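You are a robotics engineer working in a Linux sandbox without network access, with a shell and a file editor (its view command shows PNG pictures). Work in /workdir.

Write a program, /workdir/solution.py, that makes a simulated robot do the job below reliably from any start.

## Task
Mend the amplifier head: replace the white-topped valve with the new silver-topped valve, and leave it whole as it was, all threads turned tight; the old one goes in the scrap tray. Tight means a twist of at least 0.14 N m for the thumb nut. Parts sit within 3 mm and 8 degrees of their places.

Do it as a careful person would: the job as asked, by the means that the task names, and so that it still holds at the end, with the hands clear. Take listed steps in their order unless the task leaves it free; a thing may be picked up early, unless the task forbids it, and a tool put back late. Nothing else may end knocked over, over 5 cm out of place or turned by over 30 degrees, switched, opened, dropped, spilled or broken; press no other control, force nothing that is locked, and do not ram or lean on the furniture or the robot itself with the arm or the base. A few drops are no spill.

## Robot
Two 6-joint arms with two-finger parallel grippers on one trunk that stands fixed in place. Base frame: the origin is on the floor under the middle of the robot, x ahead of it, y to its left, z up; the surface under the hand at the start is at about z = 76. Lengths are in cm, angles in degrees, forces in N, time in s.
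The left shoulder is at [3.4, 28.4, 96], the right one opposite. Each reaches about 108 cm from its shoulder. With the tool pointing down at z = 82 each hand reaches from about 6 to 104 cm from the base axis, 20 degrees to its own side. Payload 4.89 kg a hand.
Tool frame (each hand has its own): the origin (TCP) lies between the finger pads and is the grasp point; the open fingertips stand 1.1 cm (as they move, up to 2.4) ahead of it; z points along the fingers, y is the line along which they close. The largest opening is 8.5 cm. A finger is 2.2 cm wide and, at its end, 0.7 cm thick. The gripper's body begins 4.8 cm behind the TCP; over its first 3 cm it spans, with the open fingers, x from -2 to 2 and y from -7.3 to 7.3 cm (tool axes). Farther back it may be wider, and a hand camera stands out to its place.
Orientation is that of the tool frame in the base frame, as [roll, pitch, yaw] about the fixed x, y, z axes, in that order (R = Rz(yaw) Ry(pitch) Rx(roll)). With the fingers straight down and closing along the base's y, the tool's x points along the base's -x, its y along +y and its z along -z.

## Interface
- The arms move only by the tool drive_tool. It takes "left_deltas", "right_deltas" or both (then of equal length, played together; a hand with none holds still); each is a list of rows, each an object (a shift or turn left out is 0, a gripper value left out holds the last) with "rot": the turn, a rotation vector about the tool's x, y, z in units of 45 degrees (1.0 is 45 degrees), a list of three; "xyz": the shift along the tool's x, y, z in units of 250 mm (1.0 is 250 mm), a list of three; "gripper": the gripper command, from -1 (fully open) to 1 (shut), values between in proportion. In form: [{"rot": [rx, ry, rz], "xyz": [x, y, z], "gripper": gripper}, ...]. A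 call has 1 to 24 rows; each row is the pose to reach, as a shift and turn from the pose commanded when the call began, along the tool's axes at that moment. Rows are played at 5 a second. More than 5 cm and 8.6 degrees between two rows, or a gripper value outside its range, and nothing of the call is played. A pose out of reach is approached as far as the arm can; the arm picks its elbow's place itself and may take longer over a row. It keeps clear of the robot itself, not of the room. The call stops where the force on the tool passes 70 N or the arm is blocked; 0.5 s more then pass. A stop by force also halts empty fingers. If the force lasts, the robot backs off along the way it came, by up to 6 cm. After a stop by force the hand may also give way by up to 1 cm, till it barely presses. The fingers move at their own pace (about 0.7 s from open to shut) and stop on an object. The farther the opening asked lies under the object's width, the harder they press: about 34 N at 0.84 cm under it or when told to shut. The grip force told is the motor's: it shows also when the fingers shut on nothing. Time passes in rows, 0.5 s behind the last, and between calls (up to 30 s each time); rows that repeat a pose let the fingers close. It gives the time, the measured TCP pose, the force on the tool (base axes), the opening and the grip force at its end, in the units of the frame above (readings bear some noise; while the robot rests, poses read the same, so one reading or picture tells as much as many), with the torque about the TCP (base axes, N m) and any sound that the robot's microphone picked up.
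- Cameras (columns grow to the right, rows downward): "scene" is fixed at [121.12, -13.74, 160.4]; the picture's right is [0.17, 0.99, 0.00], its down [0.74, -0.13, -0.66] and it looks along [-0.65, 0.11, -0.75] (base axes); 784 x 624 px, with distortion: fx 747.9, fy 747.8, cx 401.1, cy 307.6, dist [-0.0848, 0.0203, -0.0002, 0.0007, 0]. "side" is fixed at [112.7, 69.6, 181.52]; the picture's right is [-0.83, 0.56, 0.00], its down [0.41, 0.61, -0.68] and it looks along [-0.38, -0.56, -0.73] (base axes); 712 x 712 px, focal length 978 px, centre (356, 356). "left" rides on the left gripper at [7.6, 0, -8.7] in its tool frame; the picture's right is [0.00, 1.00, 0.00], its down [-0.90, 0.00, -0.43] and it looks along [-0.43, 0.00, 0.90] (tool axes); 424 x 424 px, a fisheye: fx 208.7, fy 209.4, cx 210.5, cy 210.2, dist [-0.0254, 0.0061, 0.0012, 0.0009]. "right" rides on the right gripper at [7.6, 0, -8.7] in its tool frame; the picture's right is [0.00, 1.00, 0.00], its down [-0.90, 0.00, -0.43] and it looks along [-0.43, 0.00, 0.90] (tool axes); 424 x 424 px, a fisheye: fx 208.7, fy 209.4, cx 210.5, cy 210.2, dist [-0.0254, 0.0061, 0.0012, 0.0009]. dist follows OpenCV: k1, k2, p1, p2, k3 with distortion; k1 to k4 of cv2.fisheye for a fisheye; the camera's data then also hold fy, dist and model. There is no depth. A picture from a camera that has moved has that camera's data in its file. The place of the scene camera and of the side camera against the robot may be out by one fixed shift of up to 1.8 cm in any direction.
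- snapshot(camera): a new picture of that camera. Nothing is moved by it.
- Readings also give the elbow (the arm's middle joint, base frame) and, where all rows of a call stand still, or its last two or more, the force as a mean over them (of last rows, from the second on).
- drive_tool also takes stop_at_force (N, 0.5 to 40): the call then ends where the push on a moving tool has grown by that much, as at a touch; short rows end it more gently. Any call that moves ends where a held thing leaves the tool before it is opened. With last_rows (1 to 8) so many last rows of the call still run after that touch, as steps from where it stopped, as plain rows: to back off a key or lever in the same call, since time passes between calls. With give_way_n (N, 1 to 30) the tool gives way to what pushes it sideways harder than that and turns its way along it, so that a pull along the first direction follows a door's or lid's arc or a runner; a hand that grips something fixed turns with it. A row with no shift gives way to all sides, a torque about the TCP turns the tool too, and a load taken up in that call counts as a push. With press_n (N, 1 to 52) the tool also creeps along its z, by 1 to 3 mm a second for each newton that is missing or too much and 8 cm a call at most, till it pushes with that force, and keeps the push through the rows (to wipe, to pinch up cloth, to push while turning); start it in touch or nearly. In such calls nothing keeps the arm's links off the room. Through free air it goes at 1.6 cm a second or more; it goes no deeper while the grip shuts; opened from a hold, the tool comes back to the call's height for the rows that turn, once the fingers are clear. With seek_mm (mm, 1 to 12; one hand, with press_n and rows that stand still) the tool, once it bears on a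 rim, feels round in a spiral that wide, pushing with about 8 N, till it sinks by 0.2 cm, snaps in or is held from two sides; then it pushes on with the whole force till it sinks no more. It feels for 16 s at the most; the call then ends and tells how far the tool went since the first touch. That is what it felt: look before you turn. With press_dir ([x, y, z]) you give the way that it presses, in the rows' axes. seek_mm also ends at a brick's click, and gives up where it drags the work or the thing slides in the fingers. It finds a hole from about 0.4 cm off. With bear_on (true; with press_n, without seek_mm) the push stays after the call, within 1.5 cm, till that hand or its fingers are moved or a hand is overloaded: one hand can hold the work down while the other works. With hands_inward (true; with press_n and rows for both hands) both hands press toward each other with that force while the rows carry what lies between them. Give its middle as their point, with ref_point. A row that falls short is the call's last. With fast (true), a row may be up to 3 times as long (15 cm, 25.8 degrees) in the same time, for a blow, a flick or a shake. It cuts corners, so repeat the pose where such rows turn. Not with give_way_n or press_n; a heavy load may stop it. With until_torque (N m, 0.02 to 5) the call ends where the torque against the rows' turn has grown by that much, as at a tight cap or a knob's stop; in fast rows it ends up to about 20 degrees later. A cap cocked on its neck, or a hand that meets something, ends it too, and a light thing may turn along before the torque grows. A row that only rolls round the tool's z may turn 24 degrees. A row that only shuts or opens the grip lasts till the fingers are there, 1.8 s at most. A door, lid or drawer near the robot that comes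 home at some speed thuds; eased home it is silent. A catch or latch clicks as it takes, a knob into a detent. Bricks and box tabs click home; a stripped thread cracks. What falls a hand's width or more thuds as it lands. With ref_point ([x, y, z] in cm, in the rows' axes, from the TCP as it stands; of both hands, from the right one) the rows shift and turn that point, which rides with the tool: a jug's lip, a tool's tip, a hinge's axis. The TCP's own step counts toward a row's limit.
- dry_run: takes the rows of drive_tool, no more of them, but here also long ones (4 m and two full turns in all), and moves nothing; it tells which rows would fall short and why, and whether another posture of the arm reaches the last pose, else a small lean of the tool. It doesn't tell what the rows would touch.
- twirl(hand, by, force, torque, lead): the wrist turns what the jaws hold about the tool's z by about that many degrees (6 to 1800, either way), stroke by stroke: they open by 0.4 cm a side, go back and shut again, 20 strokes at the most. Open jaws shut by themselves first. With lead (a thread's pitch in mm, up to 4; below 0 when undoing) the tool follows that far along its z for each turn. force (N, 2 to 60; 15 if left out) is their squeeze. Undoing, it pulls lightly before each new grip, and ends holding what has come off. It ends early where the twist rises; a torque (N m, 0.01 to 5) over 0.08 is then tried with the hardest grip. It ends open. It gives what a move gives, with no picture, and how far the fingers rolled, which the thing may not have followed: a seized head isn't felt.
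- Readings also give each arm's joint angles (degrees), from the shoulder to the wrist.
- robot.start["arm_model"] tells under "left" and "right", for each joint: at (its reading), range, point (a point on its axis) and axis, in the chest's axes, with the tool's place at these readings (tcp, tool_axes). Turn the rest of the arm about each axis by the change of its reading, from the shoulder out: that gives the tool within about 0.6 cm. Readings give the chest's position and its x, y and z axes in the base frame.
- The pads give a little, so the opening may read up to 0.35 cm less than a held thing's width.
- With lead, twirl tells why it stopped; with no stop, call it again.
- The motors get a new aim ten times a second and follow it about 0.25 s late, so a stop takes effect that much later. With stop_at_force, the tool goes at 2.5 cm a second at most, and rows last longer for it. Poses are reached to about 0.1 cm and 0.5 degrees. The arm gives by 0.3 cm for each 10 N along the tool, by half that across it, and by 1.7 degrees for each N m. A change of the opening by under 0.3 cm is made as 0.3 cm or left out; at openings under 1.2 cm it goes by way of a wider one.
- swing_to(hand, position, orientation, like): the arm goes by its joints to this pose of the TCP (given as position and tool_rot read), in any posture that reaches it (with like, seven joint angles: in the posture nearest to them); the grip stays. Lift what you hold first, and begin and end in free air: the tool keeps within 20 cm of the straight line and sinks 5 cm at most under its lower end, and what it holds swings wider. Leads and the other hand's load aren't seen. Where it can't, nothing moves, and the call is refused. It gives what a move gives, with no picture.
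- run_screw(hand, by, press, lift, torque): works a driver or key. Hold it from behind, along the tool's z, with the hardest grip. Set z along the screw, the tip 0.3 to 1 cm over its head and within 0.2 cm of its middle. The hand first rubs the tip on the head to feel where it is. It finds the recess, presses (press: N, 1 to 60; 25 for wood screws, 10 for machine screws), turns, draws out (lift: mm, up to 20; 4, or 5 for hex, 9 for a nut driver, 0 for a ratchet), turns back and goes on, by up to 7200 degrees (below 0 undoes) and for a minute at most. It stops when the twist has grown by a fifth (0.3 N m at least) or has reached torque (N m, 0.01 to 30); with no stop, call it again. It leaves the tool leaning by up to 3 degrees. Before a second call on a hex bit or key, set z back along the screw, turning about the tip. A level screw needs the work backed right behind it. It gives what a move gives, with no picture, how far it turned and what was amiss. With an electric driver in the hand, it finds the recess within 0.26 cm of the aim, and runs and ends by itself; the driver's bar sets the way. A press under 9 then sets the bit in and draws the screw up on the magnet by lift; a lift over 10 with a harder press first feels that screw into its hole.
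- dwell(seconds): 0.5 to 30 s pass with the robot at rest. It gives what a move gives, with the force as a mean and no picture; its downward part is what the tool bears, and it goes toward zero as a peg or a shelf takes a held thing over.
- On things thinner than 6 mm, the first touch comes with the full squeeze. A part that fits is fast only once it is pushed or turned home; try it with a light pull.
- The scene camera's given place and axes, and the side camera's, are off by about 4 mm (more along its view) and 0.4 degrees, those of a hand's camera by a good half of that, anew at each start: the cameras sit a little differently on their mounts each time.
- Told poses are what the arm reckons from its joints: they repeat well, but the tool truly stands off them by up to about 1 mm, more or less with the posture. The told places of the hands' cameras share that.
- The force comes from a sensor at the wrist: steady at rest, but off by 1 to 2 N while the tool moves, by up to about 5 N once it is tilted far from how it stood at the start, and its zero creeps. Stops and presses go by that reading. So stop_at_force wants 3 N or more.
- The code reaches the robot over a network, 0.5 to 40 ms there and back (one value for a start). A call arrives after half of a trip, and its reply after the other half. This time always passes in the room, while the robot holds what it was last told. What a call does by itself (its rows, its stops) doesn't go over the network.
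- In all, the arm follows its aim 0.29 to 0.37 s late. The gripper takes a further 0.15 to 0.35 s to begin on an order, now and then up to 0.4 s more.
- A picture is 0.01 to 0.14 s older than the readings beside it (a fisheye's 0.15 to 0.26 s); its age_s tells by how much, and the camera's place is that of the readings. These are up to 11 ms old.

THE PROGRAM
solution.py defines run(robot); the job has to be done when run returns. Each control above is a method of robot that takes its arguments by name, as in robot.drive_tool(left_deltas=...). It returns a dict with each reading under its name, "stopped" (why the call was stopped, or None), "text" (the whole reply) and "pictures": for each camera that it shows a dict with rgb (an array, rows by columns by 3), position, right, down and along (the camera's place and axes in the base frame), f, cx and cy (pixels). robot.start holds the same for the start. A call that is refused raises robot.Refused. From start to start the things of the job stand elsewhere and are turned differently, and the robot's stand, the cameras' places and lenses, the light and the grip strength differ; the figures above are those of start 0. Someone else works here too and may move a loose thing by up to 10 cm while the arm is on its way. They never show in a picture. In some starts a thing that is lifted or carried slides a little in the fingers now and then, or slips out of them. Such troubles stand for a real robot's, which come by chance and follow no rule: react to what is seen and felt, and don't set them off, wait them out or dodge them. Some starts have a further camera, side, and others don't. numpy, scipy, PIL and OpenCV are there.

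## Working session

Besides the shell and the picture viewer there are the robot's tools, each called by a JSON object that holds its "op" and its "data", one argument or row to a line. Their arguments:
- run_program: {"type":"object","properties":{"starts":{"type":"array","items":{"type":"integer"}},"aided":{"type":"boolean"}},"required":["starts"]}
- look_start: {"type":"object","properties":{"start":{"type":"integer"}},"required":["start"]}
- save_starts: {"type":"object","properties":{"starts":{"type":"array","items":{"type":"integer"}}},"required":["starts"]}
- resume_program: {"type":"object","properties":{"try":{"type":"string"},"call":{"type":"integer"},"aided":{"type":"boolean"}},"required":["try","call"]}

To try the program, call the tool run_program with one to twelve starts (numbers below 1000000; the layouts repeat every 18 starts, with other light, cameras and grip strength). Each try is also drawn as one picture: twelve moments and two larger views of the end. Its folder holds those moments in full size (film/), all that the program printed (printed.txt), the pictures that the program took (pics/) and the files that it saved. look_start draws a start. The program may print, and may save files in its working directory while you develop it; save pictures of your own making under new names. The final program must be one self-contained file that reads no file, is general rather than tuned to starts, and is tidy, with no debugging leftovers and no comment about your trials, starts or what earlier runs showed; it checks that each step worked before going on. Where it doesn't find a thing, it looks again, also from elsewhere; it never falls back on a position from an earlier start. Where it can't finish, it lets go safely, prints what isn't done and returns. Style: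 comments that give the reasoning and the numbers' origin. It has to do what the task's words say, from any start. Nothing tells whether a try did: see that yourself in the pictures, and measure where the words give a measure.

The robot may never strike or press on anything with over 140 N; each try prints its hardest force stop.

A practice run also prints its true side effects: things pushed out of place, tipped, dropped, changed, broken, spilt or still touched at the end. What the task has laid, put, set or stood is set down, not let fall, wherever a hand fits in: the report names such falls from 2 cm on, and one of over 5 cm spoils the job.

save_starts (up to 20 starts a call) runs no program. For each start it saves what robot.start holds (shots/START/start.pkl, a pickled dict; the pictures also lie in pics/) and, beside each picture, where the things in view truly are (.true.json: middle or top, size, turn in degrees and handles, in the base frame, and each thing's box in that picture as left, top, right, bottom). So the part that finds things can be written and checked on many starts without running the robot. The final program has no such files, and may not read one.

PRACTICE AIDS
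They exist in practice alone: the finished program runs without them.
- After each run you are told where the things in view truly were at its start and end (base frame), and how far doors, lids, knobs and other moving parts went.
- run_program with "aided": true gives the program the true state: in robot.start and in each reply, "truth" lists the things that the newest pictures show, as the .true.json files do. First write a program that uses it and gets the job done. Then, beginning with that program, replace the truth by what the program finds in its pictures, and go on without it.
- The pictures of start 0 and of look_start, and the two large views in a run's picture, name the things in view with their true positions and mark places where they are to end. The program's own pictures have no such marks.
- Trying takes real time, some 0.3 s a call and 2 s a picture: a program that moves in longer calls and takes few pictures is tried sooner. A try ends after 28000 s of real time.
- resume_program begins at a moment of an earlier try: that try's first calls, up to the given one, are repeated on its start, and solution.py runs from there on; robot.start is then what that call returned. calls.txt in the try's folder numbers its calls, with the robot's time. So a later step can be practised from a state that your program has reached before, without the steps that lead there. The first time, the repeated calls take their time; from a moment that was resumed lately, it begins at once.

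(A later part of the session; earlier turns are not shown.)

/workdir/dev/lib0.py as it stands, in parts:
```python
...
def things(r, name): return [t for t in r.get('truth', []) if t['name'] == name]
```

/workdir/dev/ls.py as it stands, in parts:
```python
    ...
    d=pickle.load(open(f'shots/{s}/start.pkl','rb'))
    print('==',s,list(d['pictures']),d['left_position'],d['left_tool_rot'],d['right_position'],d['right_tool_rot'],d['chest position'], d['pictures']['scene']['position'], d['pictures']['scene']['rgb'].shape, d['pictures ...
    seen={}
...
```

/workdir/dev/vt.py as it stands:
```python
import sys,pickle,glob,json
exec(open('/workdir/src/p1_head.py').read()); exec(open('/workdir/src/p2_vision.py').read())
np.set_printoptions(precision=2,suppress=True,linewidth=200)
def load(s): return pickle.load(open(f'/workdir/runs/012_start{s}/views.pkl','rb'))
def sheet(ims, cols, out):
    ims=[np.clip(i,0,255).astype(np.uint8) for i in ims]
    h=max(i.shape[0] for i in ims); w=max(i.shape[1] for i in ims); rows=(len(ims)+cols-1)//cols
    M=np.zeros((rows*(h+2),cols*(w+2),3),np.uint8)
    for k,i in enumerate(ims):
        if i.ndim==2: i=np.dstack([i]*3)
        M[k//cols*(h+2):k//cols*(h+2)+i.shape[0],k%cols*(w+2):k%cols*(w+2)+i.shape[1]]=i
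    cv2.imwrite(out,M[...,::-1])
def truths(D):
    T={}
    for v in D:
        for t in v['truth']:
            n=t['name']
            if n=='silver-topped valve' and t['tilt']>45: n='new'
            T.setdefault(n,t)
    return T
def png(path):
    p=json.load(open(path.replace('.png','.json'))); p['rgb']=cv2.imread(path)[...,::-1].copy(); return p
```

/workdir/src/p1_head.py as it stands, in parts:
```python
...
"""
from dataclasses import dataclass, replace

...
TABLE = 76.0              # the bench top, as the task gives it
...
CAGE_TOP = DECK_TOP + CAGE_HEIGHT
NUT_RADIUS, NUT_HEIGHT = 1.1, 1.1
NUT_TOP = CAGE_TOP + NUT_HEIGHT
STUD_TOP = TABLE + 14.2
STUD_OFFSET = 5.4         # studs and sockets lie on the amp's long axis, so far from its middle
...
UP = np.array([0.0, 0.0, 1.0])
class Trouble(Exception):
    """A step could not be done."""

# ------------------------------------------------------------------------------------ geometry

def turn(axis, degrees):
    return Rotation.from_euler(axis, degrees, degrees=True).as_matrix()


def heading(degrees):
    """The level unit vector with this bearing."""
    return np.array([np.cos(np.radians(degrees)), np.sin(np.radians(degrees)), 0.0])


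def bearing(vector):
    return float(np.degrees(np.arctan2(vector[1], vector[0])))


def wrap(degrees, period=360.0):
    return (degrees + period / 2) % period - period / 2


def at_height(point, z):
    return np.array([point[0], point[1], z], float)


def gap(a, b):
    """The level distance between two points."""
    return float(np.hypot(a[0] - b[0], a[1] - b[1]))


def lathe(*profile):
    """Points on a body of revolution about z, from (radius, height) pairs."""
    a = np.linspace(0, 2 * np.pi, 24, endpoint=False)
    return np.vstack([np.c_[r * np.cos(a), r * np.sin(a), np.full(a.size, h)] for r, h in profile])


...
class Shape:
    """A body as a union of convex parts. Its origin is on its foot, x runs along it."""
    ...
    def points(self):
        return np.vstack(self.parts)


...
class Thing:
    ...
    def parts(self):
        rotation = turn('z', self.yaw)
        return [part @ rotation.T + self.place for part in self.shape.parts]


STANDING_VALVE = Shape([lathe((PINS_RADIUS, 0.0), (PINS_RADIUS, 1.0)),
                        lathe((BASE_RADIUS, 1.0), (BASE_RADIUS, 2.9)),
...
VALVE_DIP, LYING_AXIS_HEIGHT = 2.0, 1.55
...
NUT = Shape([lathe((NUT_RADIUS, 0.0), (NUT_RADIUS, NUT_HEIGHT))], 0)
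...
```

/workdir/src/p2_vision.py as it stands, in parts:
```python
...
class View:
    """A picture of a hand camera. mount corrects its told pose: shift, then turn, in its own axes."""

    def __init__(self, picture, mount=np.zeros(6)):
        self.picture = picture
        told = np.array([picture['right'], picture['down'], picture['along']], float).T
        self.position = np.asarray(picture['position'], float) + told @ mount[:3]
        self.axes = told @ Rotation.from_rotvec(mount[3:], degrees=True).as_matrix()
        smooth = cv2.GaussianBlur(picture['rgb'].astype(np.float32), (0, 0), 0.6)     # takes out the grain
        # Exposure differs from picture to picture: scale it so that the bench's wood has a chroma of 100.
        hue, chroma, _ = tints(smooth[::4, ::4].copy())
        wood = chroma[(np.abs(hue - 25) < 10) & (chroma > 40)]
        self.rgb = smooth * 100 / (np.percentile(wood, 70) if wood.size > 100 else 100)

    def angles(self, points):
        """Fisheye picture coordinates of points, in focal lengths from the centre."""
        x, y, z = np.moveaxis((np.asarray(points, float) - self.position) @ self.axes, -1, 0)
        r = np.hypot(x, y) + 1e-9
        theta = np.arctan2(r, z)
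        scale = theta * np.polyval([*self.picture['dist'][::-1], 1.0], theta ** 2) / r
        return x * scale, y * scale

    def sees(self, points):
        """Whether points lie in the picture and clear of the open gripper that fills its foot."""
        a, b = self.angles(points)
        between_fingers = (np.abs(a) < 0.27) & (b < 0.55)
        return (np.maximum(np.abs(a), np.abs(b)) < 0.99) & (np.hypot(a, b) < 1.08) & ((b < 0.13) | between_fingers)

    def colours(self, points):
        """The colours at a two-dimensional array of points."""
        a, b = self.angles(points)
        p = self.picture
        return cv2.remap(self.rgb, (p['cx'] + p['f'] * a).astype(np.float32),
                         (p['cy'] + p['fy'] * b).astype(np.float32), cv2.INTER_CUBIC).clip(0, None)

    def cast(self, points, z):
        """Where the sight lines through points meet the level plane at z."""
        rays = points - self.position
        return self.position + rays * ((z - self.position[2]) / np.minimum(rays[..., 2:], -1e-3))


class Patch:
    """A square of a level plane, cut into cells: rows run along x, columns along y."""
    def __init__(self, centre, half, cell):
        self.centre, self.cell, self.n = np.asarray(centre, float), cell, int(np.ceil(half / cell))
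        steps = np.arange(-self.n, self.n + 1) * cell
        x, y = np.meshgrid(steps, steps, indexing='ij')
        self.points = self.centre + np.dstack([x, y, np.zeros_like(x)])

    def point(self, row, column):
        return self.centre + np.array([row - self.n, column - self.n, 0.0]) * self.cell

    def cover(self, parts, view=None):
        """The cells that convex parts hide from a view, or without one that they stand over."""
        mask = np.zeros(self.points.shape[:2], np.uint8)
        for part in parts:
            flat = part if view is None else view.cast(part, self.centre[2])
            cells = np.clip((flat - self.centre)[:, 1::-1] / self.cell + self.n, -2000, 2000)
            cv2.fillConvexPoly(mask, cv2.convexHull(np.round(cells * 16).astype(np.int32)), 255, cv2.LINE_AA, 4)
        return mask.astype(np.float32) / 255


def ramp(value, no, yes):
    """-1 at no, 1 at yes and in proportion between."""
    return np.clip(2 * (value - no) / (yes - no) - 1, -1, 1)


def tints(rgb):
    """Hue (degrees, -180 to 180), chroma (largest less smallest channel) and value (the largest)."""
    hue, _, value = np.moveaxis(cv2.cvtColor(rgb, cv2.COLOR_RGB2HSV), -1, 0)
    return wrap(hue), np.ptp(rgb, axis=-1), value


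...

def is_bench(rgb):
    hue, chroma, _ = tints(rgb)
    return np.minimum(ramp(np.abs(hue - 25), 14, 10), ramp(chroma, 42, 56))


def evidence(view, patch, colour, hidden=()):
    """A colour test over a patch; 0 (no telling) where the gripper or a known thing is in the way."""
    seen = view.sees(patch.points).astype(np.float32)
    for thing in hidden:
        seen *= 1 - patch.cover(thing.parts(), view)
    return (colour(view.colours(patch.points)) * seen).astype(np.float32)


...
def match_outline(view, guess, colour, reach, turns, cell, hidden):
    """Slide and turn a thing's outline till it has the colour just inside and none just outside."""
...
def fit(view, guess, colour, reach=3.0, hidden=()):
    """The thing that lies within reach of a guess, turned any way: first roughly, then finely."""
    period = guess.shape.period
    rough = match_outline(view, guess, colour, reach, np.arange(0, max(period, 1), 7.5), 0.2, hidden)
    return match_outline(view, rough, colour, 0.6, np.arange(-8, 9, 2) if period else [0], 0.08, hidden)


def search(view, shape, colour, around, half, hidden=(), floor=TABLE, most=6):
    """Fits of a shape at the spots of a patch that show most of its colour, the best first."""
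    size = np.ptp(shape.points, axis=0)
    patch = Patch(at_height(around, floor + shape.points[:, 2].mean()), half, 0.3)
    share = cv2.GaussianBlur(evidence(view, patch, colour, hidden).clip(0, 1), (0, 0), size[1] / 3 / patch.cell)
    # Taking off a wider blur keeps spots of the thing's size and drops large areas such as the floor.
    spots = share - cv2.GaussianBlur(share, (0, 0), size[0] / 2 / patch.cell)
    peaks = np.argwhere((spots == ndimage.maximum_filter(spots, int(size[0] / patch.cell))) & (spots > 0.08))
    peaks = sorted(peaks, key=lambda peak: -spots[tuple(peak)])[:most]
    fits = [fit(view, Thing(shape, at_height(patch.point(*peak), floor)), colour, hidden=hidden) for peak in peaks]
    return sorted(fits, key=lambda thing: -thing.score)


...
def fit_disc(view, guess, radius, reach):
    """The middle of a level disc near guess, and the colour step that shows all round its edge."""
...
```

View /workdir/dev/m1.png

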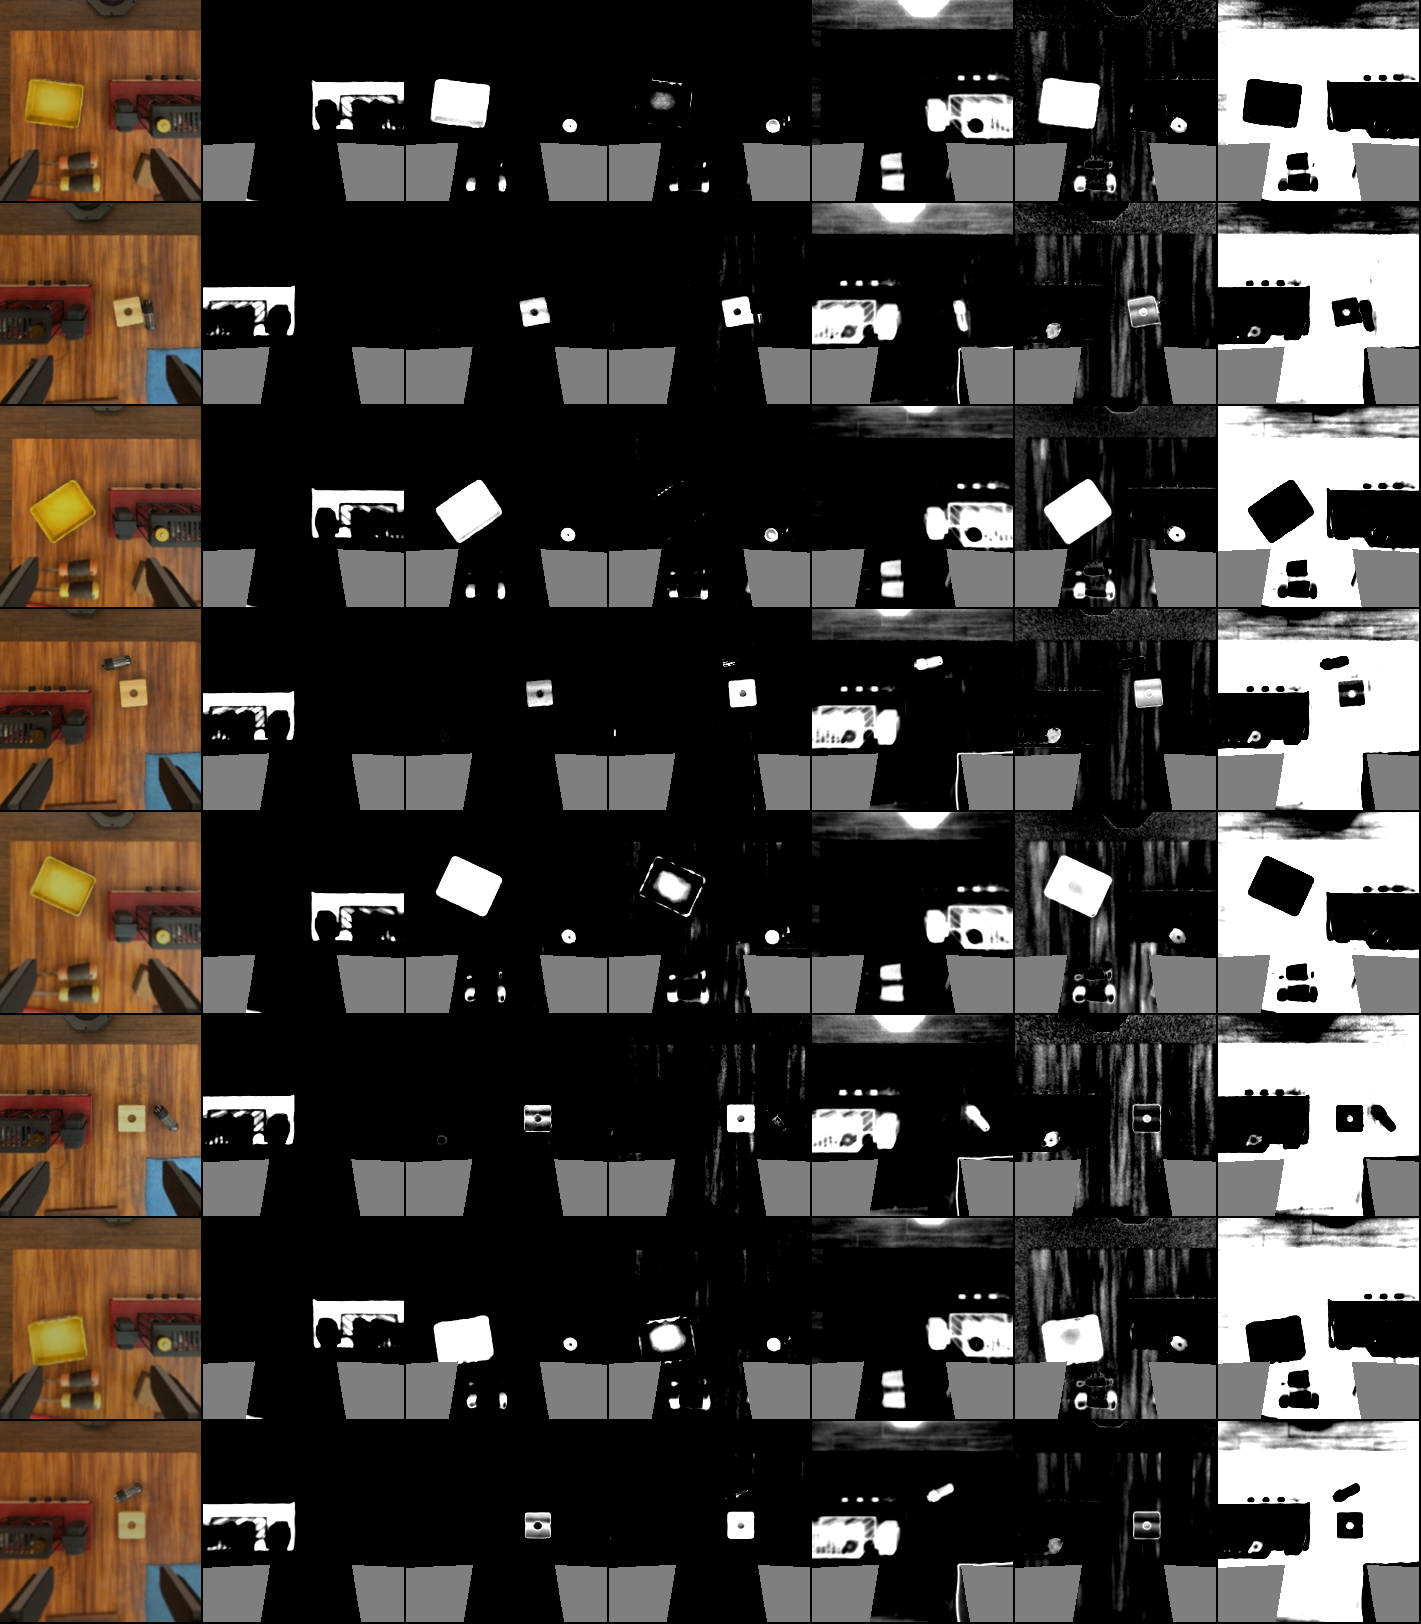

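```bash
cd /workdir; python3 - <<'EOF'
s=open('src/p2_vision.py').read()
a=s.index('        mask = np.zeros(self.points.shape[:2], np.uint8)'); b=s.index('def ramp')
s=s[:a]+'''        size = 2 * self.n + 1
        mask = np.zeros((3 * size, 3 * size), np.uint8)                # drawn finer, for true edges
        for part in parts:
            flat = part if view is None else view.cast(part, self.centre[2])
            cells = np.clip((flat - self.centre)[:, 1::-1] / self.cell + self.n, -2000, 2000)
            cv2.fillConvexPoly(mask, cv2.convexHull(np.round(3 * cells + 1).astype(np.int32)), 255)
        return cv2.resize(mask, (size, size), interpolation=cv2.INTER_AREA).astype(np.float32) / 255


'''+s[b:]
s=s.replace('''    return match_outline(view, rough, colour, 0.6, np.arange(-8, 9, 2) if period else [0], 0.08, hidden)
''','''    fine = match_outline(view, rough, colour, 0.6, np.arange(-8, 9, 2) if period else [0], 0.08, hidden)
    return replace(fine, score=rough.score)              # the rough score depends less on the sharpness
''')
s=s.replace('''def is_bench(rgb):''','''def is_tinted(rgb):
    return ramp(tints(rgb)[1], 15, 35)


def is_bench(rgb):''')
s+='''
def find_nut_pair(view, around):
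    """The tops of the two nuts on the cage: tinted discs on grey, the studs' distance apart. Or None."""
    patch = Patch(at_height(around, NUT_TOP), 14, 0.1)
    disc = Patch(patch.centre, 2.0, patch.cell).cover([lathe((NUT_RADIUS, 0.0)) + patch.centre])
    rim = disc - cv2.GaussianBlur(disc, (0, 0), 3)
    tinted = evidence(view, patch, is_tinted)
    scores = cv2.filter2D(tinted, -1, rim / np.abs(rim).sum())
    peaks = np.argwhere((scores == ndimage.maximum_filter(scores, 15)) & (scores > 0.3))
    pairs = []
    for i, a in enumerate(peaks):
        for b in peaks[:i]:
            if abs(np.linalg.norm(a - b) * patch.cell - 2 * STUD_OFFSET) < 0.6:
                between = tinted[tuple(np.linspace(a, b, 100)[15:-15].round().astype(int).T)]
                if between.mean() < 0.2:                 # the cage's bars, not bare wood
                    pairs.append((scores[tuple(a)] + scores[tuple(b)], patch.point(*a), patch.point(*b)))
    return max(pairs, key=lambda pair: pair[0])[1:] if pairs else None


def solve_mount(pictures, nuts):
    """The camera's mount error and the nuts' places that make the views of the nuts agree.

    Returns both and the disagreement left (cm). A turn of the wrist takes the camera's error
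    round with it while the nuts stay, and that tells the two apart.
    """
    sightings = []
    for picture in pictures:
        view = View(picture)
        for i, nut in enumerate(nuts):
            if view.sees(nut + lathe((NUT_RADIUS + 0.5, 0.0))).all():
                centre, step = fit_disc(view, nut, NUT_RADIUS, 0.9)
                if step > 0.03:
                    sightings.append((view, i, np.array(view.angles(centre))))

    def misses(x):
        tops = x[6:].reshape(2, 3)
        return np.array([(np.array(view.mounted(x[:6]).angles(tops[i])) - seen) * np.linalg.norm(tops[i] - view.position)
                         for view, i, seen in sightings])

    def residuals(x):
        tops = x[6:].reshape(2, 3)
        # Each in its likely size: a sighting 0.02 cm; the mount 0.25 cm and 0.25 degrees, as the
        # task says; the told heights 0.05 cm. Far-off sightings count for less.
        scaled = misses(x).ravel() / 0.02
        return np.r_[scaled / (1 + (scaled / 3) ** 2) ** 0.25, x[:6] / 0.25, (tops[:, 2] - NUT_TOP) / 0.05,
                     (gap(*tops) - 2 * STUD_OFFSET) / 0.02]

    if len(sightings) < 5 or len({i for _, i, _ in sightings}) < 2:
        raise Trouble('the nuts are not seen well enough')
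    x = optimize.least_squares(residuals, np.r_[np.zeros(6), np.ravel(nuts)]).x
    return x[:6], x[6:].reshape(2, 3), np.linalg.norm(misses(x), axis=1)
'''
s=s.replace('''    def __init__(self, picture, mount=np.zeros(6)):
        self.picture = picture
        told = np.array([picture['right'], picture['down'], picture['along']], float).T
        self.position = np.asarray(picture['position'], float) + told @ mount[:3]
        self.axes = told @ Rotation.from_rotvec(mount[3:], degrees=True).as_matrix()
''','''    def __init__(self, picture):
        self.picture = picture
        self.position = np.array(picture['position'], float)
        self.axes = np.array([picture['right'], picture['down'], picture['along']], float).T
''')
s=s.replace('''    """A picture of a hand camera. mount corrects its told pose: shift, then turn, in its own axes."""''','''    """A picture of a hand camera, with the camera's pose and lens."""''')
s=s.replace('''    def angles(self, points):''','''    def mounted(self, error):
        """This view with its told pose corrected: a shift and a turn (degrees) in the camera's axes."""
        view = copy.copy(self)
        view.position = self.position + self.axes @ error[:3]
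        view.axes = self.axes @ Rotation.from_rotvec(error[3:], degrees=True).as_matrix()
        return view

    def angles(self, points):''')
open('src/p2_vision.py','w').write(s)
s=open('src/p1_head.py').read()
s=s.replace('from dataclasses','import copy\nfrom dataclasses')
open('src/p1_head.py','w').write(s)
EOF
cat > /tmp/a.py <<'EOF'
exec(open('/workdir/dev/vt.py').read())
import time
M={}
for s in range(12):
    D=load(s)['data']; T=truths(D); ax,ay,_=T['valve cage']['centre']
    for h in ('right','left'):
        d=[v for v in D if v['hand']==h]
        t0=time.time()
        ok=[find_nut_pair(View(v['pic']),[ax+2,ay-3]) for v in d if v['tag'] in('A','amp','nut0')]
        pair=sorted(ok[1],key=lambda p:p[1])
        tru=np.array([[ax,ay-5.4,90.1],[ax,ay+5.4,90.1]])
        m,n,res=solve_mount([v['pic'] for v in d if v['tag'].startswith(('nut','amp'))],pair)
        m2,n2,res2=solve_mount([v['pic'] for v in d if v['tag'] in('amp','nut0','nut-150','nut130')],pair)
        M[s,h]=m
        print(s,h[0],[o is not None and gap(np.mean(o,0),[ax,ay])<1 for o in ok],m,(n-tru)[:,:2].ravel(),len(res),f'{np.median(res):.3f} {res.max():.3f}',np.abs(n2-n).max().round(3),len(res2),f'{time.time()-t0:.1f}')
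pickle.dump(M,open('dev/mounts.pkl','wb'))
EOF
python3 /tmp/a.py
```

```text
0 r [False, True, True] [-0.1  -0.07  0.1  -0.08  0.05 -0.  ] [-0.17 -0.01 -0.22 -0.01] 8 0.009 0.025 0.006 5 0.2Traceback (most recent call last):
  File "/tmp/a.py", line 10, in <module>
    pair=sorted(ok[1],key=lambda p:p[1])
TypeError: 'NoneType' object is not iterable
```

```bash
cd /workdir; cat > /tmp/b.py <<'EOF'
exec(open('/workdir/dev/vt.py').read())
ims=[]
for s in (0,1,5,7,9,11):
    D=load(s)['data']; T=truths(D); ax,ay,_=T['valve cage']['centre']
    for v in D:
        if v['tag']=='amp':
            V=View(v['pic']); P=Patch([ax,ay,90.1],8.5,0.1)
            t=evidence(V,P,is_tinted)
            disc = Patch(P.centre, 2.0, P.cell).cover([lathe((NUT_RADIUS, 0.0)) + P.centre]); rim = disc - cv2.GaussianBlur(disc, (0, 0), 3)
            sc=cv2.filter2D(t, -1, rim / np.abs(rim).sum())
            ims+= [V.colours(P.points)*1.5,127.5+127.5*t,127.5+127.5*evidence(V,P,is_brass),sc*300]
sheet(ims,8,'dev/m1.png')
EOF
python3 /tmp/b.py
```

```text
(no output)
```

View /workdir/dev/m1.png

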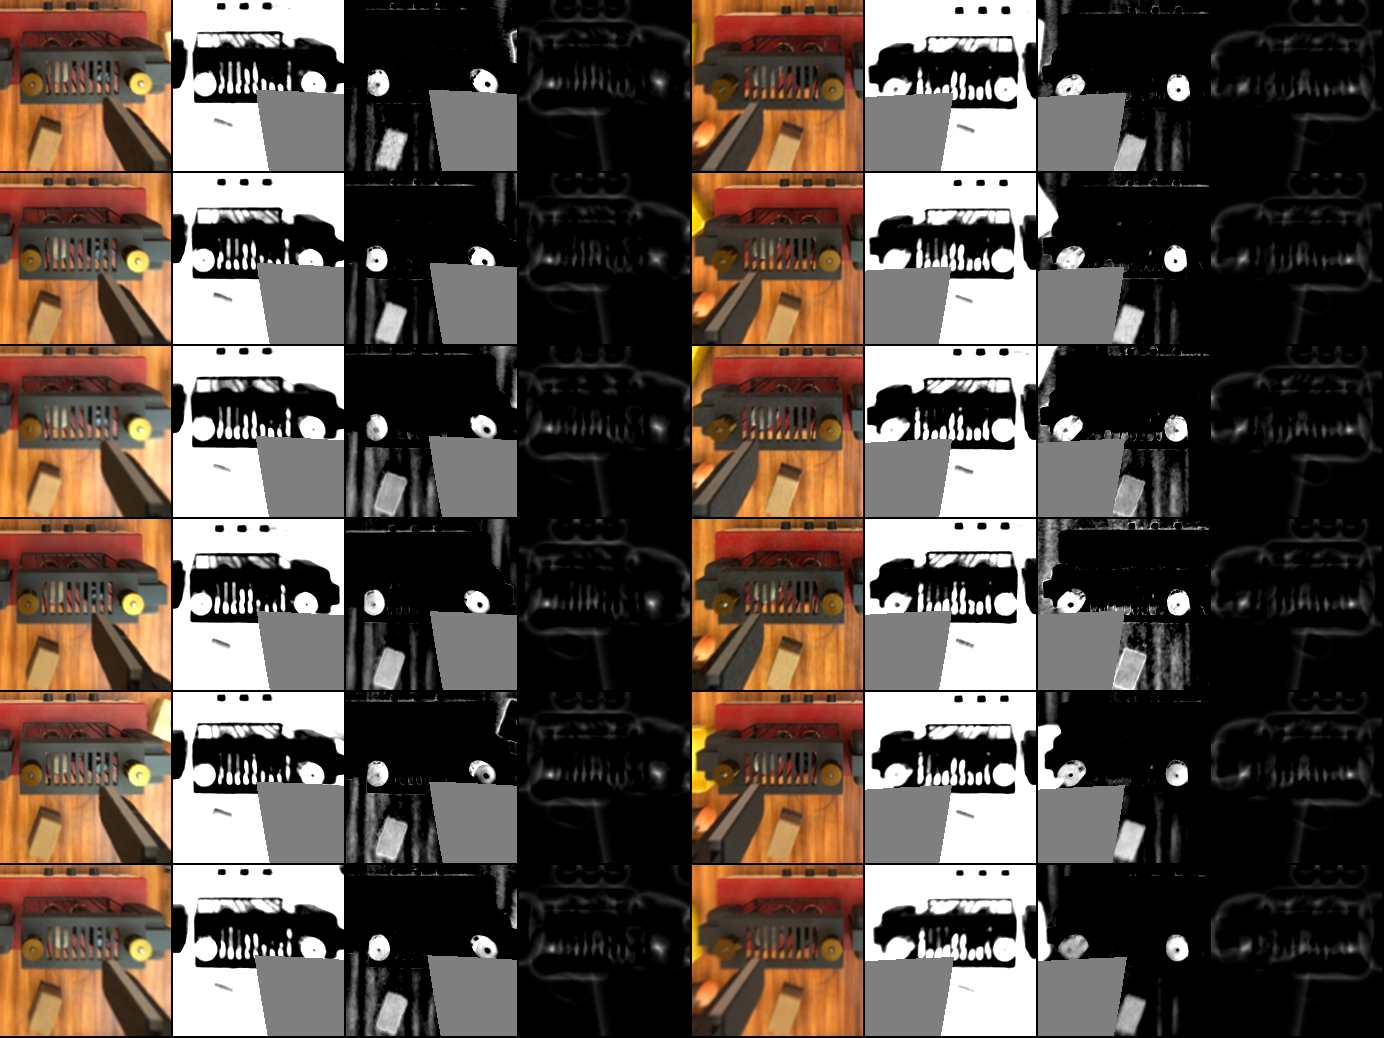

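```bash
cd /workdir; python3 - <<'EOF'
s=open('src/p2_vision.py').read()
s=s.replace('''def is_tinted(rgb):
    return ramp(tints(rgb)[1], 15, 35)


''','')
a=s.index('def find_nut_pair'); b=s.index('def solve_mount')
s=s[:a]+'''def find_nut_pair(view, around):
    """The tops of the two nuts on the cage, known by their distance apart; None if not seen."""
    nuts = [nut for nut in search(view, NUT, is_brass, around, 14, floor=CAGE_TOP, most=10) if nut.score > 0.3]
    pairs = [(a, b) for a, b in itertools.combinations(nuts, 2) if abs(gap(a.place, b.place) - 2 * STUD_OFFSET) < 0.7]
    if not pairs:
        return None
    best = max(pairs, key=lambda pair: pair[0].score + pair[1].score)
    return sorted((at_height(nut.place, NUT_TOP) for nut in best), key=lambda top: top[1])


'''+s[b:]
s=s.replace('''    fits = [fit(view, Thing(shape, at_height(patch.point(*peak), floor)), colour, hidden=hidden) for peak in peaks]
''','''    fits = [fit(view, Thing(shape, at_height(patch.point(*peak), floor)), colour, size[0] / 3, hidden) for peak in peaks]
''')
open('src/p2_vision.py','w').write(s)
s=open('src/p1_head.py').read()
s=s.replace('import copy\n','import copy\nimport itertools\n')
open('src/p1_head.py','w').write(s)
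EOF
python3 /tmp/a.py
```

```text
0 r [True, True, True] [-0.1  -0.09  0.1  -0.16  0.04 -0.02] [-0.17 -0.01 -0.22 -0.01] 8 0.010 0.017 0.002 5 0.3
0 l [True, True, True] [-0.12 -0.18  0.24  0.12 -0.1   0.03] [ 0.06 -0.06  0.07 -0.06] 8 0.016 0.047 0.047 5 0.3
1 r [True, True, False] [ 0.15 -0.32 -0.31 -0.14 -0.09 -0.13] [-0.07  0.02 -0.05  0.01] 8 0.019 0.048 0.044 5 0.3
1 l [True, True, True] [ 0.13 -0.12 -0.24 -0.01  0.07  0.05] [ 0.11 -0.05  0.1  -0.05] 8 0.012 0.019 0.007 5 0.3
2 r [True, True, True] [ 0.24  0.02 -0.08  0.03 -0.14 -0.03] [-0.08  0.06 -0.07  0.06] 8 0.013 0.025 0.019 5 0.3
2 l [True, True, True] [ 0.06  0.04 -0.25 -0.25  0.11 -0.01] [-0.02 -0.08  0.02 -0.08] 8 0.014 0.022 0.026 5 0.2
3 r [True, True, True] [ 0.27  0.09  0.12 -0.17 -0.22 -0.06] [ 0.09 -0.06  0.09 -0.06] 8 0.009 0.022 0.036 5 0.3
3 l [True, True, True] [ 0.02  0.28  0.43 -0.01 -0.04  0.08] [-0.15  0.06 -0.1   0.06] 8 0.016 0.021 0.05 5 0.3
4 r [True, True, False] [-0.    0.15 -0.79 -0.44  0.02 -0.17] [ 0.01 -0.18 -0.01 -0.19] 9 0.044 0.050 0.046 5 0.3
4 l [True, True, True] [ 0.08 -0.03 -0.26  0.13 -0.04 -0.01] [0.04 0.12 0.04 0.11] 8 0.009 0.015 0.013 5 0.2
5 r [True, True, True] [ 0.06  0.1   0.24 -0.14 -0.02 -0.1 ] [-0.13 -0.04 -0.13 -0.03] 8 0.015 0.019 0.042 5 0.3
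5 l [True, True, True] [ 0.08  0.15  0.5  -0.29  0.06  0.06] [ 0.08 -0.04  0.08 -0.04] 8 0.018 0.033 0.026 5 0.2
6 r [True, True, False] [ 0.2  -0.1  -0.65 -0.04  0.09 -0.1 ] [ 0.1  -0.04  0.11 -0.04] 8 0.021 0.038 0.028 5 0.3
6 l [True, True, True] [-0.18  0.09 -0.08 -0.18  0.15 -0.01] [-0.2   0.01 -0.16  0.01] 8 0.012 0.034 0.021 5 0.2
7 r [True, True, True] [ 0.45  0.06 -0.4  -0.01 -0.08 -0.01] [0.12 0.08 0.14 0.07] 8 0.013 0.029 0.016 5 0.3
7 l [True, True, True] [-0.12  0.    0.1  -0.06  0.    0.06] [-0.07 -0.05 -0.05 -0.05] 8 0.018 0.035 0.038 5 0.2
8 r [True, True, True] [-0.1  -0.04 -0.53  0.02 -0.11 -0.06] [0.1  0.05 0.1  0.04] 8 0.019 0.038 0.011 5 0.2
8 l [True, True, True] [-0.22  0.13  0.14  0.13  0.05 -0.05] [-0.11 -0.13 -0.07 -0.13] 8 0.014 0.026 0.012 5 0.2
9 r [True, True, True] [ 0.07 -0.02  0.04 -0.3  -0.03 -0.  ] [-0.11  0.06 -0.11  0.06] 8 0.022 0.031 0.019 5 0.2
9 l [True, True, True] [-0.07  0.27  0.04  0.01  0.02 -0.07] [ 0.06 -0.1   0.05 -0.1 ] 8 0.018 0.020 0.025 5 0.2
10 r [True, True, True] [ 0.04 -0.   -0.13 -0.14 -0.15 -0.06] [-0.07  0.02 -0.04  0.02] 8 0.010 0.022 0.016 5 0.2
10 l [True, True, True] [ 0.29 -0.37 -0.23 -0.1   0.12 -0.02] [ 0.02 -0.18  0.05 -0.18] 8 0.012 0.029 0.029 5 0.3
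11 r [True, True, True] [-0.25 -0.   -0.14 -0.21 -0.13 -0.06] [-0.01 -0.11  0.01 -0.11] 8 0.016 0.034 0.011 5 0.2
11 l [False, True, True] [ 0.05  0.08 -0.21 -0.1   0.26  0.11] [0.01 0.12 0.04 0.12] 8 0.016 0.026 0.035 5 0.2
```

```bash
cd /workdir; python3 - <<'EOF'
s=open('src/p2_vision.py').read()
s=s.replace('''        # Each in its likely size: a sighting 0.02 cm; the mount 0.25 cm and 0.25 degrees, as the
        # task says; the told heights 0.05 cm. Far-off sightings count for less.
        scaled = misses(x).ravel() / 0.02
        return np.r_[scaled / (1 + (scaled / 3) ** 2) ** 0.25, x[:6] / 0.25, (tops[:, 2] - NUT_TOP) / 0.05,
                     (gap(*tops) - 2 * STUD_OFFSET) / 0.02]
''','''        # Each by its likely size: a sighting 0.02 cm (far-off ones count for less); the mount and
        # the told heights as the task gives them.
        scaled = misses(x).ravel() / 0.02
        return np.r_[scaled / (1 + (scaled / 3) ** 2) ** 0.25, x[:6] / [0.25, 0.25, 0.45, 0.25, 0.25, 0.25],
                     (tops[:, 2].mean() - NUT_TOP) / 0.1, (tops[0, 2] - tops[1, 2]) / 0.03,
                     (gap(*tops) - 2 * STUD_OFFSET) / 0.02]
''')
s+='''

def top_end_first(view, valve):
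    """A lying valve with its yaw toward its top: the glass is lighter than the black base."""
    ahead, aside = heading(valve.yaw), heading(valve.yaw + 90)
    along, across = np.meshgrid(np.linspace(1.4, 2.3, 6), np.linspace(-0.6, 0.6, 7))
    skin = valve.place + UP * (LYING_AXIS_HEIGHT + 1.0) + across[..., None] * aside
    front, back = (np.median(view.colours(skin + sign * along[..., None] * ahead)) for sign in (1, -1))
    return valve if front > back else replace(valve, yaw=valve.yaw + 180)


def whiteness(view, top):
    """The brightness that most of a valve's dome reaches; a silvered one is dark but for its glints."""
    dome = view.colours(Patch(top - UP * 0.5, 0.6, 0.1).points)
    return float(np.percentile(dome.min(axis=-1), 30))

'''
open('src/p2_vision.py','w').write(s)
s=open('src/p1_head.py').read()
s=s.replace('''# ------------------------------------------------------------------------------------ geometry''','''class Lost(Trouble):
    """A thing is not in the fingers, or not where it was seen."""


# ------------------------------------------------------------------------------------ geometry''')
s=s.replace('''STANDING_VALVE = Shape(''','''    def distance(self, points):
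        """How far points are from the boxes round this thing's parts."""
        local = (points - self.place) @ turn('z', self.yaw)
        return np.min([np.linalg.norm(local - local.clip(part.min(axis=0), part.max(axis=0)), axis=-1)
                       for part in self.shape.parts], axis=0)


@dataclass(frozen=True)
class Pose:
    """A pose of the tool. At yaw 0 and lean 0 it points down with its camera toward the robot.

    A lean tips it about the line along which the fingers close, the wrist going toward the yaw's
    heading. The yaw is not wrapped, so that it also tells which way round the wrist is wound.
    """
    place: np.ndarray
    yaw: float = 0.0
    lean: float = 0.0

    @property
    def axes(self):
        return turn('z', self.yaw) @ np.diag([-1.0, 1.0, -1.0]) @ turn('y', self.lean)

    def shifted(self, shift):
        return replace(self, place=self.place + shift)

    def at(self, z):
        return replace(self, place=at_height(self.place, z))

    def back(self, distance):
        """Drawn back along the fingers."""
        return self.shifted(-distance * self.axes[:, 2])

    def toward(self, other, share):
        return Pose(*(a + (b - a) * share for a, b in
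                      ((self.place, other.place), (self.yaw, other.yaw), (self.lean, other.lean))))


STANDING_VALVE = Shape(''').replace('''shape.parts]


    def distance''','''shape.parts]

    def distance''')
open('src/p1_head.py','w').write(s)
EOF
cat > src/p3_hand.py <<'EOF'

# ---------------------------------------------------------------------------------------- hands

WIDE_OPEN = 8.5
TRAVEL_HEIGHT = STUD_TOP + 5.0        # the fingertips, 2.4 cm under the TCP, clear the highest thing


def fingertip(opening):
    """How far the fingertips stand ahead of the TCP; they swing forward as they close."""
    return float(np.interp(opening, [2.2, 3.2, 6.0, WIDE_OPEN], [2.35, 2.29, 1.84, 1.05]))


def gripper_balls(opening):
    """The gripper as balls in the tool frame: rows of x, y, z and radius."""
    balls = [(7.6, 0, -8.7, 2.5), (4, 0, -9.5, 2.5)]                             # camera and bracket
    balls += [(0, 0, z, 4.5) for z in (-10, -14, -18)]                           # body and flange
    for side in (-1, 1):
        inner = opening / 2
        balls += [(x, side * (inner + 0.35), fingertip(opening) - 0.35 - back, 0.35)
                  for x in (-0.75, 0, 0.75) for back in (0, 0.7, 1.4)]           # fingertips
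        balls += [(0, side * (inner + 0.7), fingertip(opening) - 3.3, 1.1),      # fingers and their links
                  (0, side * (inner + 1.3), fingertip(opening) - 5.0, 1.6),
                  (0, side * 5.3, -6.8, 2.0), (0, side * 2.0, -6.8, 2.0)]
    return np.array(balls, float)


class Hand:
    """One arm with its gripper and camera."""

    # From robot.start['arm_model']: upper arm plus forearm less a little, as a straight elbow
    # follows badly; the wrist's three links; the last joint's range less a little.
    STRETCH, WRIST_ASIDE, WRIST_LINK, WRIST_TO_TCP, ROLL_RANGE = 80.7, 13.4, 10.0, 24.2, 165.0

    def __init__(self, robot, name):
        self.robot, self.name = robot, name
        self.side = 1 if name == 'left' else -1
        self.base = np.add(robot.start['chest position'], robot.start['arm_model'][name]['point'][0])
        self.rest = Pose(np.array([48.0, 45.0 * self.side, TABLE + 34]))        # out of the other's way
        self.mount = np.zeros(6)      # its camera's error
        self.studs = None             # the two nuts' tops, as this arm reckons them
        self.held_width = None
        self.read(robot.start)
        self.resume()

    # ---- what the arm can do

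    def wrist(self, pose):
        """For a pose: the bearing of the arm, the wrist's two joints, and the last joint's angle."""
        axes = pose.axes
        second = pose.place - self.WRIST_TO_TCP * axes[:, 2]
        aside = np.arcsin(min(1.0, self.WRIST_ASIDE / gap(second, self.base)))
        arm = bearing(second - self.base) + self.side * np.degrees(aside)
        link = np.cross(axes[:, 2], heading(arm + 90))
        link /= np.linalg.norm(link)
        roll = pose.yaw - arm
        roll += wrap(bearing(-link @ axes) - roll)
        return arm, second - self.WRIST_LINK * link, second, roll

    def overreach(self, pose):
        arm, first, _, _ = self.wrist(pose)
        return np.hypot((first - self.base) @ heading(arm), first[2] - self.base[2]) - self.STRETCH

    def reaches(self, pose, spare=0.0):
        _, first, _, roll = self.wrist(pose)
        return (self.overreach(pose) < -spare and abs(roll) < self.ROLL_RANGE - 5 * spare
                and first[2] > TABLE + 10)           # the joint's housing stays off the bench

    def unwound(self, pose):
        """The same pose, with the yaw that lies within the wrist's range."""
        arm = self.wrist(pose)[0]
        return replace(pose, yaw=arm + wrap(pose.yaw - arm))

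    def drawn_in(self, pose):
        """The pose, brought nearer to the shoulder if it is out of reach."""
        while self.overreach(pose) > 0:
            pose = pose.shifted(0.5 * heading(bearing(self.base - pose.place)))
        return pose

    def clearance(self, pose, opening, things):
        """The least distance from the gripper and the wrist to any of the things."""
        balls = gripper_balls(opening)
        _, first, second, _ = self.wrist(pose)
        centres = np.vstack([pose.place + balls[:, :3] @ pose.axes.T, first, second])
        radii = np.r_[balls[:, 3], 7.0, 7.0]
        return min(((thing.distance(centres) - radii).min() for thing in things), default=np.inf)

    # ---- readings

    def read(self, reply):
        self.reply = reply
        self.place = np.array(reply[f'{self.name}_position'], float)
        self.axes = Rotation.from_euler('xyz', reply[f'{self.name}_tool_rot'], degrees=True).as_matrix()
        self.force = np.array(reply[f'{self.name}_contact_force'], float)
        self.width = reply[f'{self.name}_width']
        return reply

    def resume(self):
        """Go on from where the tool is. Rows count from the last aim, which a stop leaves about here."""
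        self.aim = self.place, self.axes
        joints = self.reply[f'{self.name}_joint angles']
        wound = joints[-1] - joints[0]
        yaw = wound + wrap(bearing(self.axes[:, 1]) - 90 - wound)
        lean = np.degrees(np.arctan2(-self.axes[:, 2] @ heading(yaw), -self.axes[2, 2]))
        self.pose = Pose(self.place, yaw, lean)

    def look(self):
        self.play([self.pose] * 2, WIDE_OPEN)        # the picture is up to 0.26 s old: be at rest
        picture = self.robot.snapshot(camera=self.name)['pictures'][self.name]
        return View(picture).mounted(self.mount)

    # ---- moves

    def play(self, poses, opening=None, **options):
        """One call of drive_tool. Returns why it was stopped, or None."""
        place, axes = self.aim
        rows = [{'xyz': ((pose.place - place) @ axes / 25).tolist(),
                 'rot': (Rotation.from_matrix(axes.T @ pose.axes).as_rotvec(degrees=True) / 45).tolist()}
                for pose in poses]
        if opening is not None:
            rows = [dict(row, gripper=1 - 2 * opening / WIDE_OPEN) for row in rows]
        stopped = self.read(self.robot.drive_tool(**{f'{self.name}_deltas': rows}, **options))['stopped']
        dbg_call(self, poses, opening, options) #dbg
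        if stopped or 'press_n' in options or np.linalg.norm(self.place - poses[-1].place) > 0.4:
            self.resume()
        else:
            self.pose, self.aim = poses[-1], (poses[-1].place, poses[-1].axes)
        self.check_hold()
        return stopped

    def check_hold(self):
        if self.held_width is not None and self.width < self.held_width - 0.7:
            self.held_width = None
            raise Lost('it has slipped out of the fingers')

    def line(self, start, goal, step, roll_step=7.0):
        """Evenly spaced poses; a row may go 5 cm and 8.6 degrees."""
        swing = np.hypot((goal.yaw - start.yaw) / roll_step, (goal.lean - start.lean) / 7.0)
        count = int(np.ceil(max(np.linalg.norm(goal.place - start.place) / step, swing, 1)))
        return [start.toward(goal, k / count) for k in range(1, count + 1)]

    def follow(self, poses, opening=None, **options):
        for k in range(0, len(poses), 24):
            stopped = self.play(poses[k:k + 24], opening, **options)
            if stopped:
                return stopped
        return None

    def move(self, goal, opening=None, step=3.0):
        """A straight move through free air."""
        stopped = self.follow(self.line(self.pose, goal, step), opening)
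        if stopped:
            raise Trouble(f'the {self.name} hand was stopped: {stopped}')

    def feel(self, goal, force=4.0, step=0.2):
        """A slow straight move that ends at a touch. Returns whether there was one."""
        return self.follow(self.line(self.pose, goal, step), stop_at_force=force) is not None

    def travel(self, goal, opening=None, height=TRAVEL_HEIGHT):
        """Up to a safe height, across, and down to the goal."""
        step = 3.0 if self.held_width else 4.0
        start, over = (pose.at(max(pose.place[2], height)) for pose in (self.pose, goal))
        if start.place[2] > self.pose.place[2] + 0.3:
            self.move(self.drawn_in(start), step=step)
        across = [self.drawn_in(pose) for pose in self.line(self.pose, over, step)]
        stopped = self.follow(across + self.line(across[-1], goal, step), opening)
        if stopped:
            raise Trouble(f'the {self.name} hand was stopped: {stopped}')

    def settle(self, goal):
        """Come down the last bit to a goal, making up for the millimetre that the joints lag."""
        self.move(goal.shifted(UP * 0.8))
        self.aim = self.place, self.axes
        self.move(goal)

    def press(self, force, poses=None, **options):
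        """Push straight down with a force, standing still or through poses."""
        return self.play(poses or [self.pose] * 4, press_n=force, press_dir=(-UP @ self.aim[1]).tolist(), **options)

    def open(self, opening):
        self.held_width = None
        self.play([self.pose] * 2, opening)

    def grasp(self, narrowest, widest):
        """Shut the fingers on a thing whose width is known."""
        self.play([self.pose] * 2, 0.0)
        if not narrowest <= self.width <= widest:
            raise Lost(f'the fingers closed to {self.width} cm, not on the thing')
        self.held_width = self.width

    def twirl(self, **options):
        self.held_width = None
        reply = self.read(self.robot.twirl(hand=self.name, **options))
        dbg_call(self, None, None, options) #dbg
        self.resume()
        return reply

EOF
```

```text
(no output)
```

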